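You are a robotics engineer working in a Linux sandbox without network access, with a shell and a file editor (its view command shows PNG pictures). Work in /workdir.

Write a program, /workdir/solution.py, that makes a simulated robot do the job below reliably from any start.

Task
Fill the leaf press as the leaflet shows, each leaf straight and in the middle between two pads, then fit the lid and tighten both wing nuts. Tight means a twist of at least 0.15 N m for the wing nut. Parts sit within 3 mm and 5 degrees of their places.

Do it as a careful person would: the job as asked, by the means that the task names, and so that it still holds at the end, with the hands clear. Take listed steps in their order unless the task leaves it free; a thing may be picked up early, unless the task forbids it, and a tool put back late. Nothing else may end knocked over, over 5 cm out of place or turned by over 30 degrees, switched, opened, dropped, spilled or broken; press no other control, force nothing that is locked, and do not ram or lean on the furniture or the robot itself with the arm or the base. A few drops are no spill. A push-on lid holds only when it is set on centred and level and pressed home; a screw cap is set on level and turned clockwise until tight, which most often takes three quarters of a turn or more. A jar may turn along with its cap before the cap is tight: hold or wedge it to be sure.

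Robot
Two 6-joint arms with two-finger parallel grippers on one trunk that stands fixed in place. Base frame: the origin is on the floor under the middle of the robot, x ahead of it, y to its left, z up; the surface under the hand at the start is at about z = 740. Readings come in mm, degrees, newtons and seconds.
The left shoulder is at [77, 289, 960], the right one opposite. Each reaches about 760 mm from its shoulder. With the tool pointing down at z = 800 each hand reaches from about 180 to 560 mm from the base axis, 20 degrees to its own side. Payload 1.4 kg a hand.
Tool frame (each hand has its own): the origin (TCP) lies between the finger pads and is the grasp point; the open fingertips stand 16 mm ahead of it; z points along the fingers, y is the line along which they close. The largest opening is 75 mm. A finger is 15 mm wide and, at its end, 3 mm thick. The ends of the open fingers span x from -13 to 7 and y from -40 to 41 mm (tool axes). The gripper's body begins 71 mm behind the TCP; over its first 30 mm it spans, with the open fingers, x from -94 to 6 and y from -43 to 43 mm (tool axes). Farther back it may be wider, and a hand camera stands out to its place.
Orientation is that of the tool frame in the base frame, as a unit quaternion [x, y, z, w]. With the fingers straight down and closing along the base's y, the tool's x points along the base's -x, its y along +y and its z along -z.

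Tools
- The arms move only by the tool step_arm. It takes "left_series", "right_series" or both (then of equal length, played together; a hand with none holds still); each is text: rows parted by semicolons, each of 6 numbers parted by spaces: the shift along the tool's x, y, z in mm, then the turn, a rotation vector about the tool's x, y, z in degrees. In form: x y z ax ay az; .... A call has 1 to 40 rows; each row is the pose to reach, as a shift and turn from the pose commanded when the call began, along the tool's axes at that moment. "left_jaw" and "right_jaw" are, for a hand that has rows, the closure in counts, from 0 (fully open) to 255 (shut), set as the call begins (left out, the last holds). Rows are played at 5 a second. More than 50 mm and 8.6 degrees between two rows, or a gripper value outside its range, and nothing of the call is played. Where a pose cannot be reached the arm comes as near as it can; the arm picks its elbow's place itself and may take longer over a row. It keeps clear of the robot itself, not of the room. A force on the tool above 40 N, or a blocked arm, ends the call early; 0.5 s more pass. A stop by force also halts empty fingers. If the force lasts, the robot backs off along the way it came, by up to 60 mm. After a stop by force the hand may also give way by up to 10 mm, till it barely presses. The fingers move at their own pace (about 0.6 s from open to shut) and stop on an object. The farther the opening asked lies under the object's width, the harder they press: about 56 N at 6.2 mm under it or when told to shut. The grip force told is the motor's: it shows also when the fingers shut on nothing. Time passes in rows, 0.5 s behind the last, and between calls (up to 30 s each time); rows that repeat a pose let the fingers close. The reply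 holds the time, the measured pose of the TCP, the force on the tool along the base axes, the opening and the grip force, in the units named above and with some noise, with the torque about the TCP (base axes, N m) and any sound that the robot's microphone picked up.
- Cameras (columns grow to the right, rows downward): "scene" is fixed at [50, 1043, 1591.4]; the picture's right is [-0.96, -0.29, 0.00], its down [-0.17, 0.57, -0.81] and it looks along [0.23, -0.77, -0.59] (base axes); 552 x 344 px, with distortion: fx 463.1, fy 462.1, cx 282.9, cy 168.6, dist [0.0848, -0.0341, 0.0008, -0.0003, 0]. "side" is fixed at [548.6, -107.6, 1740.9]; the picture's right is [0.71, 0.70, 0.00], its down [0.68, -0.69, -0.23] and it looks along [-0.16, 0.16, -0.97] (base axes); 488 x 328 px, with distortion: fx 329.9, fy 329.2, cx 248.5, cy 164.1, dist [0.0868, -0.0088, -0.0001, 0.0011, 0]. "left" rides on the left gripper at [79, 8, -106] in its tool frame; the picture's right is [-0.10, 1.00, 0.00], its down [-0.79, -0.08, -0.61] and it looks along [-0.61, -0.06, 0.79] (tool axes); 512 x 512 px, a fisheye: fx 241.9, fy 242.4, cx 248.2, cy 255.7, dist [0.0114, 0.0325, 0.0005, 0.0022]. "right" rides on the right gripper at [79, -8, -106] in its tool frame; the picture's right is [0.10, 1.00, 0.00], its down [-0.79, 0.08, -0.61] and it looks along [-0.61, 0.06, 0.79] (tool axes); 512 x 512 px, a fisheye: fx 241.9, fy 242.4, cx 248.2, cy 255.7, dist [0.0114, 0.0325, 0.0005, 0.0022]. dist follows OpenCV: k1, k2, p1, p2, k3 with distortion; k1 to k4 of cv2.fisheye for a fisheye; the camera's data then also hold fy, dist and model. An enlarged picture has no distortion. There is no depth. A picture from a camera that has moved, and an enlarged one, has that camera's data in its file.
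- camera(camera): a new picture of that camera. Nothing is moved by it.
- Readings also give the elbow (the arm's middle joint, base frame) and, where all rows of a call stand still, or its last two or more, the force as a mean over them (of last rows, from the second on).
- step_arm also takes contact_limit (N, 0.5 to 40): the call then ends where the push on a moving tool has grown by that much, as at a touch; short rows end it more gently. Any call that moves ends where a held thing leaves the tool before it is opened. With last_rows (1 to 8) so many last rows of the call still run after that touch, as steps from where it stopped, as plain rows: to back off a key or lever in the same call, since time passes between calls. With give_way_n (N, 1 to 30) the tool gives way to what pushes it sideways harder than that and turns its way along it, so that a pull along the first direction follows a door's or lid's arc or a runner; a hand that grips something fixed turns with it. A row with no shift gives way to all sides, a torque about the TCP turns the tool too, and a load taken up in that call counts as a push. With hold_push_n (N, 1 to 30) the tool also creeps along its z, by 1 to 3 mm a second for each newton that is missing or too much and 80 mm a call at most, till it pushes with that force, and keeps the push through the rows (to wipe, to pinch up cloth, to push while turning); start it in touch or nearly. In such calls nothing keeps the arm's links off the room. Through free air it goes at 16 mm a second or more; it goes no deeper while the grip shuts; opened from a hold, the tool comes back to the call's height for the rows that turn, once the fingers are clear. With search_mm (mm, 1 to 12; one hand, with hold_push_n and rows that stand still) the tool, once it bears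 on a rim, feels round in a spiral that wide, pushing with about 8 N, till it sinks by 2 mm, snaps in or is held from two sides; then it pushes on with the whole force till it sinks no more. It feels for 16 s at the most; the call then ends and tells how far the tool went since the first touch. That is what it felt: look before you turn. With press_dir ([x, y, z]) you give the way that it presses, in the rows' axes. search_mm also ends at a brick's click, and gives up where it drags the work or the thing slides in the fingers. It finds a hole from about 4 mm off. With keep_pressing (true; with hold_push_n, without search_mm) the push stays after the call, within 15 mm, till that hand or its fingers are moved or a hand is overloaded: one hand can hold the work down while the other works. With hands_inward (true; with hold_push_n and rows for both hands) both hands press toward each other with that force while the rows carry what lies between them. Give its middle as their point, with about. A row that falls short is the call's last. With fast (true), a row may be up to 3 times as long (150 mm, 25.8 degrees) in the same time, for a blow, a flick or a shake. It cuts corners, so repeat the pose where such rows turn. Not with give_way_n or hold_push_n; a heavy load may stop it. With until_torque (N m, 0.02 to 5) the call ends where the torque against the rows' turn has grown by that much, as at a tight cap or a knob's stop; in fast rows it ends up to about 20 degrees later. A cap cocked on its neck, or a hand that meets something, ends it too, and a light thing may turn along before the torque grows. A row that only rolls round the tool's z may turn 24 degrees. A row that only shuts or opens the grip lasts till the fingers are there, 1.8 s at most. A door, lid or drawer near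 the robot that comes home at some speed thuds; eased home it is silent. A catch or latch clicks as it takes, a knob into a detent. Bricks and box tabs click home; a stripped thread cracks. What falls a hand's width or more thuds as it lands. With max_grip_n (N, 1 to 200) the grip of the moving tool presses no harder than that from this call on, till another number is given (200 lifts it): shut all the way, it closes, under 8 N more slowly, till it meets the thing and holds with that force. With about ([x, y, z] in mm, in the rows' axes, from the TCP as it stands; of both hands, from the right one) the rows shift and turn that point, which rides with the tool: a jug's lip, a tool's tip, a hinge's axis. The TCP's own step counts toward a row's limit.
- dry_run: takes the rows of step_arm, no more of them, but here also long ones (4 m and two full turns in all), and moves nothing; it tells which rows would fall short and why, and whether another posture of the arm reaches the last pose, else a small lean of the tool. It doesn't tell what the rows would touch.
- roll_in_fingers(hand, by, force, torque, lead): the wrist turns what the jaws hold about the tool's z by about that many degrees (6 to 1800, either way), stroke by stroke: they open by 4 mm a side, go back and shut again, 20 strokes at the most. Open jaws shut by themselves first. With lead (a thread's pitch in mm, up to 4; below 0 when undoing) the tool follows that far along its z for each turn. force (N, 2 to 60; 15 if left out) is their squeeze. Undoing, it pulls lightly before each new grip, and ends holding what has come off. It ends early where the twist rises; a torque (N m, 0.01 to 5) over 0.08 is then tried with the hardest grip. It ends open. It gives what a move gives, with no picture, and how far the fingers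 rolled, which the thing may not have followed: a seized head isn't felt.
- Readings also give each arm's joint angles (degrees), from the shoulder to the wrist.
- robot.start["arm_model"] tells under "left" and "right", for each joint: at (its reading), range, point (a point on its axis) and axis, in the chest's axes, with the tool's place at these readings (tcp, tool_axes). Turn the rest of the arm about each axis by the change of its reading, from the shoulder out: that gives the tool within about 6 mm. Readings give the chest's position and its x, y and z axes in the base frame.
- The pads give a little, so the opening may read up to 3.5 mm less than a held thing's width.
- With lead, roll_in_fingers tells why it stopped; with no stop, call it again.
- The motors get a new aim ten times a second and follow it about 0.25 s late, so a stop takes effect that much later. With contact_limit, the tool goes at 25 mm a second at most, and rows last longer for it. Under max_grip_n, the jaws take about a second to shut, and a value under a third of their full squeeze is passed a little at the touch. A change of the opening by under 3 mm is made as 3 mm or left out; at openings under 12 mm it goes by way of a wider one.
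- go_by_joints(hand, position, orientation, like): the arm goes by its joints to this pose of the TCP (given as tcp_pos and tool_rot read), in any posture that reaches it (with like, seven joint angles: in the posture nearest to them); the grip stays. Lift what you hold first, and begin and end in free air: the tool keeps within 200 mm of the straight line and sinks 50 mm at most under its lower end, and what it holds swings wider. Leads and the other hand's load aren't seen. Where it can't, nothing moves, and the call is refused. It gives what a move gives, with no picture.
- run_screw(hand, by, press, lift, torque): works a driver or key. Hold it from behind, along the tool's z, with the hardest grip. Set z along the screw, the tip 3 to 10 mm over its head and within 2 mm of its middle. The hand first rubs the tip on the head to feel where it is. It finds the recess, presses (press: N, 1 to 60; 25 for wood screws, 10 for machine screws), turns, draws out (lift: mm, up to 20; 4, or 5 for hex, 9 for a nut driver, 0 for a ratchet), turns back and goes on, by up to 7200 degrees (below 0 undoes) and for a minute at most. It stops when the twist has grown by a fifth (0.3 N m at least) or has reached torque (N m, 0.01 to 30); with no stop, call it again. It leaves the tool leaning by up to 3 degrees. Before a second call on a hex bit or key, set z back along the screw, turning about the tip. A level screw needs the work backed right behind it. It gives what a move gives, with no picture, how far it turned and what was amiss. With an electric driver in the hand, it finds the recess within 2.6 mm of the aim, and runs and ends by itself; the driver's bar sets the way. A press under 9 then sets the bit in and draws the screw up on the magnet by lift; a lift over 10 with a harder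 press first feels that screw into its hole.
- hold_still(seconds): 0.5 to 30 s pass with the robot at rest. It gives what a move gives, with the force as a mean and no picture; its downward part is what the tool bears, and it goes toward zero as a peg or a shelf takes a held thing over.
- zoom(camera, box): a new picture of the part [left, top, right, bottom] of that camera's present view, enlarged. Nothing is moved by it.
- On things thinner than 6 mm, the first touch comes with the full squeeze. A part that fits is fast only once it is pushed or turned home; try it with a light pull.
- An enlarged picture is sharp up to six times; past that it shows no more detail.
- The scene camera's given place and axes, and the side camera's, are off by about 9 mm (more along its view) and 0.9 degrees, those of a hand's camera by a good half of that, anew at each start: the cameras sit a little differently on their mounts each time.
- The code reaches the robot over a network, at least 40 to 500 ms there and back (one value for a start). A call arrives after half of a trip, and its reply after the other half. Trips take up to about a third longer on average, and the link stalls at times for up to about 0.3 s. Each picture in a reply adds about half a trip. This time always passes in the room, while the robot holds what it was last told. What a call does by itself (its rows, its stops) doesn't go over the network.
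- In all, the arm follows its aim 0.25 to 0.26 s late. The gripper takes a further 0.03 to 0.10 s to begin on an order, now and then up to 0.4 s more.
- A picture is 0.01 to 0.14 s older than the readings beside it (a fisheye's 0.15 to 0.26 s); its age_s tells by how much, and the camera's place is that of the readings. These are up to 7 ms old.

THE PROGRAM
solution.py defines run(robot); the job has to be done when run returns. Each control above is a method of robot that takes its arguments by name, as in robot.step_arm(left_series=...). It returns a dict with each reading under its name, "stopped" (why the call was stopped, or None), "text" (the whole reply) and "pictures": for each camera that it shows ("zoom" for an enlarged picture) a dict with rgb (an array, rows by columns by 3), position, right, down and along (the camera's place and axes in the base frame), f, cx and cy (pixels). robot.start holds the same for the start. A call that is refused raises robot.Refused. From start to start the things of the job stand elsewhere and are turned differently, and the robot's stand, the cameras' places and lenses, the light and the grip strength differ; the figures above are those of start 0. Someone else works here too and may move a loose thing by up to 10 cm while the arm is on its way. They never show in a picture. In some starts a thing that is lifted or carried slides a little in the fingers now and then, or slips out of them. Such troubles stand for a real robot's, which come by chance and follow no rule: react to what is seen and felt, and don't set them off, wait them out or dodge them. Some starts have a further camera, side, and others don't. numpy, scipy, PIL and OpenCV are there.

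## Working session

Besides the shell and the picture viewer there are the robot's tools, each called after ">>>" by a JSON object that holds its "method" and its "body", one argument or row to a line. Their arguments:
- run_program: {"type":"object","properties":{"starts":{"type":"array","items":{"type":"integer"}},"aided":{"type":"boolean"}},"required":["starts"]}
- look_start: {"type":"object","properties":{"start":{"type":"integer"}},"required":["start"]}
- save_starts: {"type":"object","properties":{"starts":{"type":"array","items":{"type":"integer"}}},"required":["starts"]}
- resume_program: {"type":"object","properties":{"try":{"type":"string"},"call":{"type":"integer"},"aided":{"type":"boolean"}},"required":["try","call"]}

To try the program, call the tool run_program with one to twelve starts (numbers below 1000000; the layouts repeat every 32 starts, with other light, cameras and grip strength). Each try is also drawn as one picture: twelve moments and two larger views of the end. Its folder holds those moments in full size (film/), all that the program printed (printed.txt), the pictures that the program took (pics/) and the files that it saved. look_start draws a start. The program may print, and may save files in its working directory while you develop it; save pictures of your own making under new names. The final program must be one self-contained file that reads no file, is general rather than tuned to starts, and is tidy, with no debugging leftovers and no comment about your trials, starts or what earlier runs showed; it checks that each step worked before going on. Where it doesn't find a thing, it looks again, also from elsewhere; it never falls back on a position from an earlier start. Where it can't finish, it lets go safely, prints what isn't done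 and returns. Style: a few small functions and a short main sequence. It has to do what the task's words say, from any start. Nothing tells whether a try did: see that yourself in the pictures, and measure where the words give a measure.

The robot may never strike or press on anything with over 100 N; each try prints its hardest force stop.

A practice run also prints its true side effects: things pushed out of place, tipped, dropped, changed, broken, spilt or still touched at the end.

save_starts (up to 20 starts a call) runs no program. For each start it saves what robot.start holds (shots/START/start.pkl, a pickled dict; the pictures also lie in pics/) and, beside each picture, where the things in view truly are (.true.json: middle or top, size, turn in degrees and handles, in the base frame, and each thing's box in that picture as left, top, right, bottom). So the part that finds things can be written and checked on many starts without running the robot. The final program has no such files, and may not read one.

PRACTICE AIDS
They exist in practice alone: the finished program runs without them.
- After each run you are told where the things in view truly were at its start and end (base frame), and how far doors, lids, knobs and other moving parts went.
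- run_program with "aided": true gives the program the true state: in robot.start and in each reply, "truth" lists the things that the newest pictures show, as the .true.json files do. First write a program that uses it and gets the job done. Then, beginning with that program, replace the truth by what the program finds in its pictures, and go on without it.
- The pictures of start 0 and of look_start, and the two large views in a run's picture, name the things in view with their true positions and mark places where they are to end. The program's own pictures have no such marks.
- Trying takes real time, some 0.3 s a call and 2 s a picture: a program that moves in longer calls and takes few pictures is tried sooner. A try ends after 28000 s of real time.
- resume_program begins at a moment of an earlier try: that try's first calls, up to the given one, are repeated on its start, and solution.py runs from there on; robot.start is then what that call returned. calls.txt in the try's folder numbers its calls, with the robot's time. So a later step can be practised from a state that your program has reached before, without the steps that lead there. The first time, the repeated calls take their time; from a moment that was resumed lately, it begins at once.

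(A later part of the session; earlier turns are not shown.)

```bash
cd /workdir && ls -la . src dev && wc -l src/*.py
```

```text
.:
total 80
drwxr-xr-x  9 agent agent  4096 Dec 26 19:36 .
drwxr-xr-x 22 root  root   4096 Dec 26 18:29 ..
drwxr-xr-x  2 agent agent  4096 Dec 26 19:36 dev
drwxr-xr-x  2 agent agent  4096 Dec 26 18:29 pics
drwxr-xr-x 11 agent agent  4096 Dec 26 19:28 runs
drwxr-xr-x 34 agent agent  4096 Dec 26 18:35 shots
-rw-r--r--  1 agent agent 39081 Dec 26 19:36 solution.py
drwxr-xr-x  2 agent agent  4096 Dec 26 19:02 src
drwxr-xr-x  3 agent agent  4096 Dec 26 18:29 start0
drwxr-xr-x  2 agent agent  4096 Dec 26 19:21 view

dev:
total 5516
drwxr-xr-x 2 agent agent    4096 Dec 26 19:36 .
drwxr-xr-x 9 agent agent    4096 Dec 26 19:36 ..
-rw-r--r-- 1 agent agent    1240 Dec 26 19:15 aid.py
-rw-r--r-- 1 agent agent    3300 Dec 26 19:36 aid2.py
-rw-r--r-- 1 agent agent    1654 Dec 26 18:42 base.py
-rw-r--r-- 1 agent agent    2307 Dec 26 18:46 cal1.py
-rw-r--r-- 1 agent agent    2415 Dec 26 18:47 cal2.py
-rw-r--r-- 1 agent agent    1370 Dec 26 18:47 cal3.py
-rw-r--r-- 1 agent agent     853 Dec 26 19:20 cal4.py
-rw-r--r-- 1 agent agent    1810 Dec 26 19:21 cal5.py
-rw-r--r-- 1 agent agent    1089 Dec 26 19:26 cal6.py
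-rw-r--r-- 1 agent agent     718 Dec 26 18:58 col1.py
-rw-r--r-- 1 agent agent    2315 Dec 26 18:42 exp1.py
-rw-r--r-- 1 agent agent    3401 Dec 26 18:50 exp2.py
-rw-r--r-- 1 agent agent    1259 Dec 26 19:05 exp3.py
-rw-r--r-- 1 agent agent     933 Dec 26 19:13 exp4.py
-rw-r--r-- 1 agent agent    1248 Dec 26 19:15 exp5.py
-rw-r--r-- 1 agent agent    2373 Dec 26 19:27 exp6.py
-rw-r--r-- 1 agent agent    2983 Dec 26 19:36 exp7.py
-rw-r--r-- 1 agent agent     941 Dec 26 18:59 fit0.py
-rw-r--r-- 1 agent agent    1721 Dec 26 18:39 kin.py
-rw-r--r-- 1 agent agent    2987 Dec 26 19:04 leaf1.py
-rw-r--r-- 1 agent agent   25882 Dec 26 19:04 leaf_0.pkl
-rw-r--r-- 1 agent agent   26026 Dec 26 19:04 leaf_1.pkl
-rw-r--r-- 1 agent agent   23930 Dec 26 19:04 leaf_2.pkl
-rw-r--r-- 1 agent agent   25386 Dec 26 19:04 leaf_3.pkl
-rw-r--r-- 1 agent agent   25898 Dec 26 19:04 leaf_4.pkl
-rw-r--r-- 1 agent agent   25914 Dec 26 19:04 leaf_5.pkl
-rw-r--r-- 1 agent agent     778 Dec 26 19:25 leaflet.py
-rw-r--r-- 1 agent agent     520 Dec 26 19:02 lib.py
-rwxr-xr-x 1 agent agent     120 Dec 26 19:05 mk.sh
-rw-r--r-- 1 agent agent     974 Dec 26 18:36 mont.py
-rw-r--r-- 1 agent agent    2343 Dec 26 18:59 nut1.py
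-rw-r--r-- 1 agent agent 2657189 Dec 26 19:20 obs_008_start0.pkl
-rw-r--r-- 1 agent agent 2660016 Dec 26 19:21 obs_008_start1.pkl
-rw-r--r-- 1 agent agent     668 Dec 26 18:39 reach.py
-rw-r--r-- 1 agent agent    1534 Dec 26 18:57 shapes1.py
-rw-r--r-- 1 agent agent    2298 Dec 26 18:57 shapes2.py
-rw-r--r-- 1 agent agent     669 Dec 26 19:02 show.py
-rw-r--r-- 1 agent agent     666 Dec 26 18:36 summ.py
-rw-r--r-- 1 agent agent     714 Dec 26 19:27 t_base.py
-rw-r--r-- 1 agent agent     772 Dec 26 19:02 t_fing.py
-rw-r--r-- 1 agent agent     578 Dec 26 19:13 t_fing2.py
-rw-r--r-- 1 agent agent     618 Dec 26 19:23 t_fing3.py
-rw-r--r-- 1 agent agent    1440 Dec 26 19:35 t_ink.py
-rw-r--r-- 1 agent agent     798 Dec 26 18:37 tile.py
-rw-r--r-- 1 agent agent    1894 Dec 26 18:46 vis.py

src:
total 48
drwxr-xr-x 2 agent agent  4096 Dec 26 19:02 .
drwxr-xr-x 9 agent agent  4096 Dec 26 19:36 ..
-rw-r--r-- 1 agent agent  2279 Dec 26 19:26 a_geometry.py
-rw-r--r-- 1 agent agent  4562 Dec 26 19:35 b_shapes.py
-rw-r--r-- 1 agent agent 10222 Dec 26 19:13 c_vision.py
-rw-r--r-- 1 agent agent 14495 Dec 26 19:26 d_arm.py
   94 src/a_geometry.py
  103 src/b_shapes.py
  201 src/c_vision.py
  291 src/d_arm.py
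  689 total
```

```bash
cd /workdir && cat src/a_geometry.py src/b_shapes.py
```

```text
"""Fills a leaf press with pads and leaves, fits the lid and tightens both wing nuts.

Lengths are in mm and angles in degrees unless a name says otherwise. Poses are 4 x 4 matrices.
The arms' readings are only roughly true, so every grasp and every placing is measured with the
hand's camera, by fitting the known outline of the part to an enlarged picture.
"""
import cv2
import numpy as np
from numpy.linalg import inv, norm
from scipy.spatial.transform import Rotation

TABLE = 740.0
UP = np.array([0.0, 0.0, 1.0])


class Trouble(Exception):
    """A step did not work out."""


# ---------------------------------------------------------------- geometry

def shift(x=0.0, y=0.0, z=0.0):
    T = np.eye(4)
    T[:3, 3] = x, y, z
    return T


def turn(x=0.0, y=0.0, z=0.0):
    """A turn given as a rotation vector."""
    T = np.eye(4)
    T[:3, :3] = cv2.Rodrigues(np.radians([x, y, z]))[0]
    return T


def from_six(v):
    return shift(*v[:3]) @ turn(*v[3:])


def to_six(T):
    return np.r_[T[:3, 3], np.degrees(cv2.Rodrigues(T[:3, :3])[0][:, 0])]


def frame(origin, axes):
    T = shift(*origin)
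    T[:3, :3] = Rotation.from_matrix(np.array(axes).T).as_matrix()
    return T


def carry(T, points):
    return np.asarray(points, float) @ T[:3, :3].T + T[:3, 3]


def level(x, y, z, yaw):
    return shift(x, y, z) @ turn(z=yaw)


def yaw_of(T):
    return np.degrees(np.arctan2(T[1, 0], T[0, 0]))


def tilt_of(T):
    return np.degrees(np.arccos(np.clip(T[2, 2], -1, 1)))


def wrap(angle, period=360):
    return (angle + period / 2) % period - period / 2


def apart(A, B):
    """Level distance between two poses."""
    return norm(A[:2, 3] - B[:2, 3])


def between(A, B, share):
    v = to_six(inv(A) @ B)
    return A @ from_six(v * share)


def box(x, y, low, high):
    return np.array([[i * x, j * y, z] for i in (-1, 1) for j in (-1, 1) for z in (low, high)], float)


def circle(x, radius, z, count=20):
    a = np.linspace(0, 2 * np.pi, count, endpoint=False)
    return np.c_[x + radius * np.cos(a), radius * np.sin(a), np.full(count, z)]


def cylinder(x, radius, low, high):
    return np.r_[circle(x, radius, low), circle(x, radius, high)]


def rectangle(x, y, z):
    return np.array([[x, y, z], [-x, y, z], [-x, -y, z], [x, -y, z]], float)

# ---------------------------------------------------------------- what the parts look like

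HALF_LENGTH, HALF_WIDTH = 80.0, 28.0
BOLT_X, BOLT_RADIUS, BOLT_TOP, HOLE_RADIUS = 66.0, 3.0, 56.0, 4.0
BOARD, PAD, LEAF, REST, FEET = 12.0, 4.5, 1.5, 12.0, 2.0
HUB_RADIUS, HUB_HEIGHT, WING_HALF = 7.5, 8.5, 1.4
WING = [(5.9, 2.2), (17.4, 7.8), (18.3, 9.2), (19.5, 17.2), (17.5, 20.1), (11.3, 20.1), (5.2, 8.1)]
NUT_ON_SIDE = 116.0
TIP = 16.0
BLADES = {
    "red": [0.9, 3.0, 4.3, 5.8, 8.2, 11.2, 13.2, 13.1, 12.2, 12.9, 15.9, 19.0,
            19.3, 16.8, 14.3, 14.4, 16.2, 17.0, 14.8, 11.0, 8.1, 6.7, 4.9, 0.8],
    "yellow": [1.3, 5.3, 8.2, 10.7, 12.8, 14.7, 16.1, 17.4, 18.4, 19.0, 19.5, 19.6,
               19.5, 19.2, 18.5, 17.6, 16.5, 15.1, 13.5, 11.7, 9.6, 7.3, 4.6, 0.7],
    "green": [1.3, 7.8, 11.1, 13.7, 15.6, 17.0, 18.1, 18.8, 19.2, 19.4, 19.3, 18.9,
              18.4, 17.7, 16.8, 15.8, 14.5, 13.1, 11.6, 9.9, 8.1, 6.1, 3.9, 0.6],
}
"""Half widths of each leaf from stem to tip, at the stations below."""
STATIONS = np.linspace(-42, 50, 24)

INKS = {
    "wood": lambda r, g, b: 200 * (r - g) / (np.maximum(r, g) + 15),
    "pad": lambda r, g, b: 0.6 * b,
    "red": lambda r, g, b: 0.6 * (r - g),
    "yellow": lambda r, g, b: 0.6 * (g - b),
    "green": lambda r, g, b: 0.6 * (g - b),
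    "brass": lambda r, g, b: 120 * np.clip((r - b) / (np.maximum(r, g) + 20), 0.05, 0.62),
    "finger": lambda r, g, b: g,
}
"""For each material, a mix of the colour channels that drops where its outline is left."""


def colour_mask(material, rgb):
    """Which pixels have the material's colour."""
    r, g, b = np.moveaxis(rgb, -1, 0)
    value = np.maximum(rgb.max(-1), 1)
    red, yellow = (r - g) / value, (g - b) / value
    if material == "table":
        return (red < -0.035) & (yellow > 0.03) & (yellow < 0.33)
    if material == "wood":
        return (red > 0.005) & (red < 0.33) & (yellow > 0.075) & (yellow < 0.4) & (value > 105)
    if material == "pad":
        return (abs(red) < 0.07) & (yellow < 0.1) & (red + yellow < 0.13) & (yellow > -0.12) & (value > 135)
    if material == "red":
        return (red > 0.36) & (yellow < 0.36 * red) & (value > 90)
    if material == "yellow":
        return (red > 0.0) & (red < 0.33) & (yellow > 0.36) & (value > 120)
    if material == "green":
        return (red < -0.1) & (yellow > 0.34) & (value > 70)
    return (red > -0.08) & (red < 0.45) & (red + yellow > 0.36) & (yellow > 0.24) & (value > 20)


class Shape:
    """A part's outline in its own frame, whose origin is in the middle of its underside.

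    solids are convex pieces that merge into one silhouette, loops are flat outlines, holes are
    rims with the material outside, and posts are bare steel that stands in front of the rest.
    """

    def __init__(self, material, solids=(), loops=(), holes=(), posts=()):
        self.material, self.solids, self.loops, self.holes, self.posts = material, solids, loops, holes, posts
        self.points = np.vstack([*solids, *loops, *posts])


def bolts(low):
    return [cylinder(x, BOLT_RADIUS, low, BOLT_TOP) for x in (-BOLT_X, BOLT_X)]


def rims(z):
    return [circle(x, HOLE_RADIUS, z) for x in (-BOLT_X, BOLT_X)]


def leaf_shape(colour):
    edge = np.c_[STATIONS, BLADES[colour], np.full(len(STATIONS), LEAF)]
    return Shape(colour, loops=[np.r_[edge, edge[::-1] * [1, -1, 1]]])


def nut_shape(T):
    wing = np.array([[x, y, z] for x, z in WING for y in (-WING_HALF, WING_HALF)])
    pieces = cylinder(0, HUB_RADIUS, 0, HUB_HEIGHT), wing, wing * [-1, 1, 1]
    return Shape("brass", solids=[carry(T, piece) for piece in pieces])


def finger_outline(width, sign):
    """The end of one finger as the hand's camera sees it, in the tool frame."""
    edge = [(-17, 0, 0.5), (-5.5, 0, 15.8), (5, 0, 15.8), (6, 1.6, 16), (6, 3, 14.2), (6, 5, 2.5), (6, 7.3, -10)]
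    return (np.array(edge) + [0, width / 2, 0]) * [1, sign, 1]


def finger_solid(width, sign):
    corners = [(-5.5, 0, 16), (6, 0, 16), (6, 3, 15), (-5.5, 3, 16),
               (6, 0, -71), (6, 34, -71), (-94, 0, -71), (-94, 12, -71)]
    return (np.array(corners) + [0, width / 2, 0]) * [1, sign, 1]


PALM = shift(x=-44)[:3, 3] + box(50, 50, -160, -71)
BLOCK = box(HALF_LENGTH, HALF_WIDTH, 0, BOARD)
BASE_SHAPE = Shape("wood", solids=[BLOCK], posts=bolts(BOARD))
LID_SHAPE = Shape("wood", solids=[BLOCK], holes=rims(BOARD))
PAD_SHAPE = Shape("pad", loops=[rectangle(HALF_LENGTH, HALF_WIDTH, PAD)], holes=rims(PAD))
NUT_SHAPE = nut_shape(np.eye(4))

LEAF_SHAPES = {colour: leaf_shape(colour) for colour in BLADES}
```

```bash
cd /workdir && cat src/c_vision.py
```

```text
# ---------------------------------------------------------------- pictures

class View:
    """A picture together with the best known pose of the camera that took it."""

    def __init__(self, picture, camera, blockers=()):
        self.lens, self.camera = picture, camera
        self.rgb = cv2.GaussianBlur(picture["rgb"].astype(np.float32), (0, 0), 0.7)
        self.size = np.array(self.rgb.shape[1::-1])
        self.blind = self.cover(blockers, grow=3)
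        if picture.get("model") == "fisheye":
            self.blind |= cv2.dilate((self.rgb.max(-1) < 8).astype(np.uint8), np.ones((5, 5)))

    def pixels(self, points):
        X = carry(inv(self.camera), points)
        lens = self.lens
        if lens.get("model") == "fisheye":
            radius = np.hypot(X[..., 0], X[..., 1]) + 1e-9
            angle = np.minimum(np.arctan2(radius, X[..., 2]), 1.5)
            scale = angle * np.polyval([*lens["dist"][::-1], 1], angle ** 2) / radius
        else:
            scale = 1 / np.maximum(X[..., 2], 5)
        return X[..., :2] * scale[..., None] * [lens["f"], lens.get("fy", lens["f"])] + [lens["cx"], lens["cy"]]

    def ring(self, points):
        """Those corners of a convex piece that make up its silhouette, in order."""
        X = carry(inv(self.camera), points)
        flat = X[:, :2] / np.maximum(X[:, 2:], 5)
        return cv2.convexHull(flat.astype(np.float32), returnPoints=False)[:, 0]

    def cover(self, pieces, grow=0):
        """The pixels that these convex pieces cover."""
        mask = np.zeros(self.rgb.shape[:2], np.uint8)
        for piece in pieces:
            outline = self.pixels(along_ring(piece[self.ring(piece)], 4)[0])
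            cv2.fillPoly(mask, [np.round(np.clip(outline, -9999, 9999)).astype(np.int32)], 1)
        return cv2.dilate(mask, np.ones((2 * grow + 1, 2 * grow + 1))) if grow else mask

    def within(self, uv, margin=2):
        return np.all((uv >= margin) & (uv <= self.size - 1 - margin), axis=-1)

    def sees(self, uv):
        return self.within(uv) & (sample(self.blind, uv, cv2.INTER_NEAREST) == 0)

    def mm_per_pixel(self, points):
        X = carry(inv(self.camera), points)
        return (norm(X, axis=-1) if self.lens.get("model") == "fisheye" else X[..., 2]) / self.lens["f"]


def sample(image, uv, mode=cv2.INTER_LINEAR):
    grid = np.atleast_3d(uv if uv.ndim == 3 else uv[None]).astype(np.float32)
    values = cv2.remap(image, grid, None, mode, borderMode=cv2.BORDER_REPLICATE)
    return values if uv.ndim == 3 else values[0]


def along_ring(corners, spacing, closed=True):
    """Evenly spaced points on a polygon, and its direction at each."""
    corners = np.r_[corners, corners[:1]] if closed else corners
    steps = np.diff(corners, axis=0)
    lengths = norm(steps, axis=1) + 1e-9
    ends = np.cumsum(lengths)
    count = max(12, int(ends[-1] / spacing))
    at = (np.arange(count) + 0.5) * ends[-1] / count
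    side = np.searchsorted(ends, at)
    direction = steps[side] / lengths[side, None]
    return corners[side + 1] - direction * (ends[side] - at)[:, None], direction


def outline(view, shape, T):
    """Points on the shape's visible outline: place on the part, pixel, outward normal and kind."""
    spacing = np.clip(norm(np.ptp(shape.points, axis=0)) / 70, 0.7, 2.5)
    posts = view.cover([carry(T, post) for post in shape.posts], grow=2)
    solids = view.cover([carry(T, solid) for solid in shape.solids])
    found = []
    for kind, pieces in (("solid", shape.solids), ("loop", shape.loops), ("hole", shape.holes), ("post", shape.posts)):
        for piece in pieces:
            corners = piece[view.ring(carry(T, piece))] if kind in ("solid", "post") else piece
            points, direction = along_ring(corners, spacing, closed=shape.material != "finger")
            uv = view.pixels(carry(T, points))
            tangent = view.pixels(carry(T, points + 0.1 * direction)) - uv
            area = cv2.contourArea(uv.astype(np.float32), oriented=True) * (-1 if kind == "hole" else 1)
            normal = np.sign(area) * tangent[:, ::-1] * [1, -1] / (norm(tangent, axis=1)[:, None] + 1e-9)
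            keep = view.sees(uv)
            if kind != "post":
                keep &= sample(posts, uv, cv2.INTER_NEAREST) == 0
            if kind == "solid":
                keep &= sample(solids, uv + 2.5 * normal, cv2.INTER_NEAREST) == 0
            found.append((points[keep], uv[keep], normal[keep], np.full(keep.sum(), kind)))
    return [np.concatenate(column) for column in zip(*found)]


def find_edges(view, ink, uv, normal, any_colour, reach):
    """How far along each normal the outline really lies, in pixels, and whether it shows at all."""
    steps = np.arange(-np.ceil(reach) - 1.5, np.ceil(reach) + 1.6, 0.5)
    grid = uv[:, None] + steps[None, :, None] * normal[:, None]
    profile = sample(ink, grid)
    drop = profile[:, :-4] - profile[:, 4:]
    if any_colour.any():
        tint = sample(view.rgb, grid[any_colour]) @ np.array([[1.5, -1.5, 0], [0, 1, -1], [0.12, 0.12, 0.12]]).T
        drop[any_colour] = norm(tint[:, :-4] - tint[:, 4:], axis=2)
    steps = steps[2:-2]
    best = np.clip(np.argmax(drop * np.exp(-0.4 * (steps / reach) ** 2), axis=1), 1, len(steps) - 2)
    before, peak, after = (drop[np.arange(len(best)), best + i] for i in (-1, 0, 1))
    offset = steps[best] + np.clip(0.25 * (before - after) / np.minimum(before - 2 * peak + after, -1e-3), -0.5, 0.5)
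    return offset, (peak > 6) & (peak >= np.maximum(before, after) - 1)


class Fit:
    """A part's fitted pose, the share of its visible outline that matched, and that share by kind."""

    def __init__(self, pose, matched=(), kinds=(), firmness=None):
        self.pose, self.matched, self.kinds = pose, np.asarray(matched, bool), np.asarray(kinds)
        self.firmness = firmness
        self.score = self.matched.sum() / max(len(self.matched), 40)

    def share(self, kind):
        chosen = self.matched[self.kinds == kind] if len(self.kinds) else self.matched
        return chosen.sum() / max(len(chosen), 8)


def fit(view, shape, guess, spread, reach=6.0):
    """Moves the shape from the guess until its outline lies on the edges in the picture.

    spread tells how far the guess may be off, along and about the part's own axes.
    """
    ink = INKS[shape.material](*np.moveaxis(view.rgb, -1, 0)).astype(np.float32)
    v, spread = np.zeros(6), np.asarray(spread, float)
    for search in np.r_[np.geomspace(max(reach, 1.0), 1.0, 6), 0.7, 0.7]:
        points, uv, normal, kinds = outline(view, shape, guess @ from_six(v))
        if len(points) < 15:
            return Fit(guess)
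        scale = view.mm_per_pixel(carry(guess @ from_six(v), points))
        pixel = np.median(scale)
        any_colour = (kinds == "post") | (shape.material == "finger")
        offset, shows = find_edges(view, ink, uv, normal, any_colour, max(search / pixel, 2))
        usable = shows & ((search < 3) | ~np.isin(kinds, ("post", "hole")))
        target = uv + offset[:, None] * normal

        def misfit(v):
            return ((view.pixels(carry(guess @ from_six(v), points)) - target) * normal).sum(1) * scale

        noise = max(search / 5, 0.4 * pixel)
        for _ in range(4):
            error = misfit(v)
            slope = np.array([misfit(v + 0.01 * unit) - error for unit in np.eye(6)]).T / 0.01
            weight = usable / (1 + (error / noise) ** 2) / (1.5 * noise) ** 2
            firmness = slope.T @ (slope * weight[:, None])
            v -= np.linalg.solve(firmness + np.diag(spread ** -2), slope.T @ (weight * error) + v / spread ** 2)
    return Fit(guess @ from_six(v), shows & (abs(misfit(v)) < max(0.6, 1.1 * pixel)), kinds, firmness)


CELL = 2.0
AREA = np.stack(np.meshgrid(np.arange(110, 820, CELL), np.arange(-480, 620, CELL), indexing="ij"), axis=-1)


def from_above(view, height):
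    """The picture as a map of the plane at this height over the table, and where that map is valid."""
    points = np.dstack([AREA, np.full(AREA.shape[:2], TABLE + height)])
    uv = view.pixels(points)
    sight = points - view.camera[:3, 3]
    steep = -sight[..., 2] > 0.33 * norm(sight, axis=-1)
    return sample(view.rgb, uv), view.sees(uv) & steep


def stencil(corners, yaw, radius, grow=0):
    """A flat outline, turned by yaw, as a mask on the map's cells."""
    mask = np.zeros((2 * radius + 1, 2 * radius + 1), np.uint8)
    cells = carry(turn(z=yaw), corners)[:, 1::-1] / CELL + radius
    cv2.fillPoly(mask, [np.round(cells * 16).astype(np.int32)], 1, shift=4)
    return (cv2.dilate(mask, disc(grow / CELL)) if grow else mask).astype(np.float32)


def disc(radius):
    size = 2 * int(round(radius)) + 1
    return cv2.getStructuringElement(cv2.MORPH_ELLIPSE, (size, size))


def spot_flat(view, material, corners, height, period, count):
    """Rough poses of flat parts with this outline that lie on the table, best first."""
    rgb, valid = from_above(view, height)
    own, table = colour_mask(material, rgb), colour_mask("table", rgb)
    inside = np.where(own, 1, np.where(table, -1, -0.3)).astype(np.float32) * valid
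    outside = np.where(own, -1, np.where(table, 1, -0.1)).astype(np.float32) * valid
    radius = int((norm(corners[:, :2], axis=1).max() + 20) / CELL)
    best, best_yaw = np.full(own.shape, -1, np.float32), np.zeros(own.shape)
    for yaw in np.arange(0, period, 6):
        body = stencil(corners, yaw, radius)
        rim = stencil(corners, yaw, radius, 14) - stencil(corners, yaw, radius, 4)
        filled = cv2.filter2D(inside, -1, body / body.sum(), borderType=cv2.BORDER_CONSTANT)
        clear = cv2.filter2D(outside, -1, rim / rim.sum(), borderType=cv2.BORDER_CONSTANT)
        score = np.where((filled > 0.25) & (clear > 0.15), 0.65 * filled + 0.35 * clear, -1)
        best_yaw[score > best] = yaw
        best = np.maximum(best, score)
    poses = []
    while len(poses) < count and best.max() > 0.3:
        cell = np.unravel_index(np.argmax(best), best.shape)
        poses.append(level(*AREA[cell], TABLE + height, best_yaw[cell]))
        local = carry(inv(poses[-1]), np.dstack([AREA, np.zeros(best.shape)]))
        best[(abs(local[..., :2]) < abs(corners[:, :2]).max(0) + 16).all(-1)] = -1
    return poses
```

```bash
cd /workdir && cat src/d_arm.py
```

```text
# ---------------------------------------------------------------- arms

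JOINTS = [0, 1, 3, 4, 5, 6]
OPEN = 75.0
DOWN = np.diag([-1.0, 1.0, -1.0, 1.0])
CRUISE = TABLE + 105
PLAY = 0.15
"""Half the backlash of the first joint."""
ERROR_SPREAD = np.r_[1.5, 2, 2, 3, 3, 4, np.tile([1.5, 1, 1, 1, 1, 0.3], 2), 1, 1, 1, 0.05, 1, 1, 1, 0.6, 0.6, 0.3]
"""How large an arm's errors may be: each joint's offset, slope and bend, three sags, backlash, the hand's pose."""
MARGINS = np.array([3.0, 3.0, 14.0, 3.0, 3.0, 3.0])


def pointing(yaw=0.0, tilt=0.0, lean=0.0):
    """A hand that points down, tilted about its closing line and leaning across it."""
    return turn(z=yaw) @ turn(x=lean) @ turn(y=-tilt) @ DOWN


def hand_at(x, y, z, yaw=0.0, tilt=0.0):
    return shift(x, y, z) @ pointing(yaw, tilt)


class Arm:
    """One arm. All poses that go in and out are true ones, as far as its calibration knows."""

    def __init__(self, robot, side):
        self.robot, self.side, self.sign = robot, side, 1 if side == "left" else -1
        start, model = robot.start, robot.start["arm_model"][side]
        chest = frame(start["chest position"], start["chest axes"])
        self.rest = np.array(model["at"])[JOINTS]
        self.limits = np.array(model["range"])[JOINTS].T
        self.pivots = carry(chest, np.array(model["point"])[JOINTS])
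        axes = np.array(model["axis"])[JOINTS] @ chest[:3, :3].T
        self.axes = axes / norm(axes, axis=1)[:, None]
        self.rest_pose = chest @ frame(model["tcp"], model["tool_axes"])
        self.errors = np.zeros(len(ERROR_SPREAD))
        self.holding, self.slack, self.q = [], 0.0, self.rest
        self.note(start)
        self.aim = self.q
        picture = start["pictures"][side]
        camera = frame(picture["position"], [picture[key] for key in ("right", "down", "along")])
        self.mount = inv(self.chain(self.q)[0]) @ camera

    # ------------------------------------------------------------ kinematics

    def chain(self, q):
        """The tool's nominal pose at these joint angles, and the joints' pivots and axes."""
        T, pivots, axes = np.eye(4), [], []
        for pivot, axis, angle in zip(self.pivots, self.axes, q - self.rest):
            pivots.append(T[:3, :3] @ pivot + T[:3, 3])
            axes.append(T[:3, :3] @ axis)
            step = turn(*(axis * angle))
            step[:3, 3] = pivot - step[:3, :3] @ pivot
            T = T @ step
        return T @ self.rest_pose, np.array(pivots), np.array(axes)

    def error_terms(self, q, slack):
        """How much each entry of the error vector adds to each joint angle."""
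        T, pivots, axes = self.chain(q)
        lever = (np.cross(carry(T, PALM.mean(0)) - pivots, -UP) * axes).sum(1) / 300
        away = np.radians(q - [30, 45, 75, 55, 90, 0])
        sag, play = np.diag(lever)[:, 1:4], np.eye(6)[:, :1] * slack / PLAY
        return np.c_[np.eye(6), np.diag(np.sin(away)), np.diag(1 - np.cos(away)), sag, play]

    def joint_errors(self, q, slack):
        return self.error_terms(q, slack) @ self.errors[:-6] + np.eye(6)[0] * slack

    def true_pose(self, q, slack=0.0):
        return self.chain(q + self.joint_errors(q, slack))[0] @ from_six(self.errors[-6:])

    def nominal_joints(self, T, q, limits=(-360, 360)):
        """Joint angles near q that bring the nominal tool to T, and how far it then misses."""
        last = np.inf
        for _ in range(25):
            now, pivots, axes = self.chain(q)
            miss = np.r_[T[:3, 3] - now[:3, 3], 3 * now[:3, :3] @ to_six(inv(now) @ T)[3:]]
            if norm(miss) < 0.02 or abs(last - norm(miss)) < 0.05:
                break
            last = norm(miss)
            slope = np.c_[np.radians(np.cross(axes, now[:3, 3] - pivots)), 3 * axes].T
            step = np.linalg.solve(slope.T @ slope + 0.01 * np.eye(6), slope.T @ miss)
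            q = np.clip(q + step * min(1, 40 / abs(step).max()), *limits)
        return q, norm(miss)

    def solve(self, T, near=None, room=1.0, slack=0.0):
        """The joint angles that truly reach T with some room to their limits, or None."""
        limits = self.limits + room * np.array([MARGINS, -MARGINS])
        T = T @ inv(from_six(self.errors[-6:]))
        q = self.first_guess(T) if near is None else near
        for _ in range(2):
            errors = self.joint_errors(q, slack)
            q, miss = self.nominal_joints(T, q + errors, limits + errors)
            q = q - errors
            if miss > 0.5:
                return None
        return q

    def first_guess(self, T):
        """A posture that faces T and has the wrist rolled about right."""
        facing = carry(self.rest_pose, PALM.mean(0))
        swing = wrap(self.bearing(carry(T, PALM.mean(0))) - self.bearing(facing))
        q = np.r_[self.rest[0] + swing * self.axes[0, 2], 45, 80, 45, 90, self.rest[5]]
        now, _, axes = self.chain(q)
        roll = wrap(np.degrees(np.arctan2(T[1, 1], T[0, 1]) - np.arctan2(now[1, 1], now[0, 1])))
        q[5] = wrap(q[5] + roll * np.sign(axes[5, 2]))
        return q

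    def bearing(self, point):
        """The direction in which a point lies from the arm's foot."""
        return np.degrees(np.arctan2(*(point[:2] - self.pivots[0, :2])[::-1]))

    def distance(self, point):
        return norm(point[:2] - self.pivots[0, :2])

    # ------------------------------------------------------------ moving

    def note(self, reply, path=()):
        """Takes this arm's readings from a reply."""
        side = self.side
        reading = shift(*reply[side + "_tcp_pos"])
        reading[:3, :3] = Rotation.from_quat(reply[side + "_tool_rot"]).as_matrix()
        q = self.nominal_joints(reading, np.array(reply[side + "_joint angles"])[JOINTS])[0]
        for step in np.diff([self.q[0], *(posture[0] for posture in path if abs(posture[0] - q[0]) > 0.6), q[0]]):
            self.slack = np.clip(self.slack - step, -PLAY, PLAY)
        self.q, self.reply = q, reply
        self.width = reply[side + "_gripper_width"]
        self.force = np.array(reply[side + "_ft_force"])
        self.moment = np.array(reply[side + "_moment"])

    @property
    def pose(self):
        return self.true_pose(self.q, self.slack)

    def play(self, postures, width=None, **options):
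        """Runs through these joint postures, five a second. Returns why it stopped, or None."""
        if width is not None:
            options[self.side + "_jaw"] = int(round(255 * (1 - np.clip(width / OPEN, 0, 1))))
        for first in range(0, len(postures), 40):
            path, origin = postures[first:first + 40], inv(self.chain(self.aim)[0])
            rows = ";".join(" ".join(f"{x:.2f}" for x in to_six(origin @ self.chain(q)[0]).round(2)) for q in path)
            self.note(self.robot.step_arm(**{self.side + "_series": rows}, **options), path)
            self.aim = path[-1]
            off = to_six(inv(self.chain(self.aim)[0]) @ self.chain(self.q)[0])
            if self.reply["stopped"] or norm(off[:3]) > 25 or norm(off[3:]) > 10:
                self.aim = self.q
                return self.reply["stopped"] or "the arm fell short"
        return None

    def swing(self, start, goal, step=35.0):
        """Postures from one to another, evenly spaced in the joints."""
        probes = [self.chain(start + (goal - start) * share)[0] for share in np.linspace(0, 1, 9)]
        moves = np.array([to_six(inv(a) @ b) for a, b in zip(probes, probes[1:])])
        count = int(8 * max(norm(moves[:, :3], axis=1).max() / step, norm(moves[:, 3:], axis=1).max() / 8)) + 1
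        return [start + (goal - start) * (i + 1) / count for i in range(count)]

    def line(self, start, T, step=12.0):
        """Postures along a straight line to T, or None where some of it is out of reach."""
        q, begin = start, self.true_pose(start, self.slack)
        move = to_six(inv(begin) @ T)
        count = int(max(norm(move[:3]) / step, norm(move[3:]) / 7)) + 1
        postures = []
        for i in range(count):
            q = self.solve(between(begin, T, (i + 1) / count), q, room=0.4, slack=self.slack)
            if q is None:
                return None
            postures.append(q)
        return postures

    def slide(self, T, step=12.0, width=None, **options):
        """Moves along a straight line from where the hand is. Returns why it stopped, or None."""
        self.aim = self.q
        postures = self.line(self.q, T, step)
        if postures is None:
            raise Trouble(f"the {self.side} hand cannot reach its aim")
        return self.play(postures + postures[-1:], width, **options)

    def settle(self, T, within=0.8, step=12.0, tries=8):
        """Goes to T in free air and makes up for what the soft joints leave over."""
        for _ in range(tries):
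            if self.slide(T, step):
                raise Trouble(f"the {self.side} arm was stopped: {self.reply['stopped']}")
            off = to_six(inv(T) @ self.pose)
            if norm(off * [1, 1, 0.6, 0.4, 0.4, 1]) < within:
                break

    def travel(self, T, width=None, height=CRUISE):
        """Goes to T by way of a height at which it clears everything on the table."""
        goal = self.solve(T)
        if goal is None:
            raise Trouble(f"the {self.side} hand cannot reach its aim")
        self.aim = self.q
        rise, drop = self.climb(self.pose, self.q, height), self.climb(T, goal, height)
        stopped = self.play(rise) if rise else None
        across = self.swing(self.aim, (drop or [goal])[-1])
        stopped = stopped or self.play(across + drop[-2::-1] + [goal, goal], width)
        if stopped:
            raise Trouble(f"the {self.side} arm was stopped on its way: {stopped}")

    def climb(self, T, q, height):
        """Postures that lift the hand from T to a height; at the end of its reach it draws back as it rises."""
        postures = []
        inward = self.pivots[0, :2] - T[:2, 3]
        while T[2, 3] < height - 1:
            rise = min(20.0, height - T[2, 3])
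            for back in (0, 5, 10, 20):
                raised = shift(*(back * inward / norm(inward)), rise) @ T
                higher = self.solve(raised, q, room=0.7)
                if higher is not None:
                    break
            else:
                break
            T, q = raised, higher
            postures.append(q)
        return postures

    def grip(self, width, force=200.0, rows=7):
        """Sets the opening and waits for the fingers."""
        self.play([self.aim] * rows, width, max_grip_n=force)

    # ------------------------------------------------------------ the hand's camera

    def blockers(self):
        """What hides the table from the hand's camera: the hand and what it holds."""
        pieces = [finger_solid(self.width, -1), finger_solid(self.width, 1), PALM, *self.holding]
        return [carry(self.pose, piece) for piece in pieces]

    def look(self):
        picture = self.robot.camera(camera=self.side)["pictures"][self.side]
        return View(picture, self.pose @ self.mount, self.blockers())

    def look_closely(self, points, margin=10.0):
        """An enlarged picture that shows these points."""
        wide = View(self.robot.start["pictures"][self.side], self.pose @ self.mount)
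        uv = wide.pixels(points)
        room = margin / wide.mm_per_pixel(points)[:, None]
        low, high = np.maximum((uv - room).min(0), 30), np.minimum((uv + room).max(0), wide.size - 30)
        middle, half = (low + high) / 2, np.maximum((high - low) / 2, 42)
        corners = np.clip(np.r_[middle - half, middle + half], 0, wide.size.min())
        picture = self.robot.zoom(camera=self.side, box=[int(x) for x in corners])["pictures"]["zoom"]
        return View(picture, self.pose @ self.mount, self.blockers())


class Calibration:
    """Works out both arms' errors from all sightings of parts that lie level at a known height."""

    NOISE = np.diag([0.3, 0.3, 0.5, 0.3, 0.25, 0.1]) ** 2

    def __init__(self, arms):
        self.arms, self.marks, self.sightings = arms, [], []

    def new_mark(self, pose):
        self.marks.append(pose)
        return len(self.marks) - 1

    def add(self, arm, mark, found):
        """Takes in one sighting of a mark and returns the level pose that it gives."""
        weight = np.linalg.cholesky(inv(4 * inv(found.firmness + 1e-3 * np.eye(6)) + self.NOISE)).T
        seen = inv(arm.pose) @ found.pose
        self.sightings.append((arm, arm.q, arm.slack, mark, seen, weight))
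        for _ in range(3):
            self.improve()
        off = to_six(inv(self.marks[mark]) @ arm.pose @ seen)
        free = [0, 1, 2, 5]
        x, y, z, yaw = np.linalg.lstsq(np.r_[weight[:, free], [[0, 0, 1, 0]]], np.r_[weight @ off, 0], rcond=None)[0]
        return self.marks[mark] @ level(x, y, z, yaw)

    def improve(self):
        """One step of robust least squares over the errors and the marks' places."""
        count = len(ERROR_SPREAD)
        stiffness = np.r_[np.tile(ERROR_SPREAD ** -2, 2), np.full(3 * len(self.marks), 1e-4)]
        normal = np.diag(stiffness)
        pull = -stiffness * np.r_[self.arms[0].errors, self.arms[1].errors, np.zeros(3 * len(self.marks))]
        for arm, q, slack, mark, seen, weight in self.sightings:
            hand, pivots, axes = arm.chain(q + arm.joint_errors(q, slack))
            part, back = hand @ from_six(arm.errors[-6:]) @ seen, self.marks[mark][:3, :3].T
            pivots, axes = np.r_[pivots, [hand[:3, 3]] * 3], np.r_[axes, hand[:3, :3].T]
            turns = np.r_[back @ np.radians(np.cross(axes, part[:3, 3] - pivots)).T, back @ axes.T]
            shifts = np.r_[back @ hand[:3, :3], np.zeros((3, 3))]
            slope = np.zeros((6, len(pull)))
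            first = self.arms.index(arm) * count
            slope[:, first:first + count] = np.c_[turns[:, :6] @ arm.error_terms(q, slack), shifts, turns[:, 6:]]
            slope[[0, 1, 5], 2 * count + 3 * mark + np.arange(3)] = -1
            slope, misfit = weight @ slope, weight @ to_six(inv(self.marks[mark]) @ part)
            trust = 1 / np.sqrt(1 + misfit @ misfit / 25)
            normal += trust * slope.T @ slope
            pull -= trust * slope.T @ misfit
        step = np.linalg.solve(normal, pull)
        for arm, change in zip(self.arms, step[:2 * count].reshape(2, -1)):
            arm.errors = arm.errors + change
        self.marks = [T @ level(x, y, 0, yaw) for T, (x, y, yaw) in zip(self.marks, step[2 * count:].reshape(-1, 3))]
```

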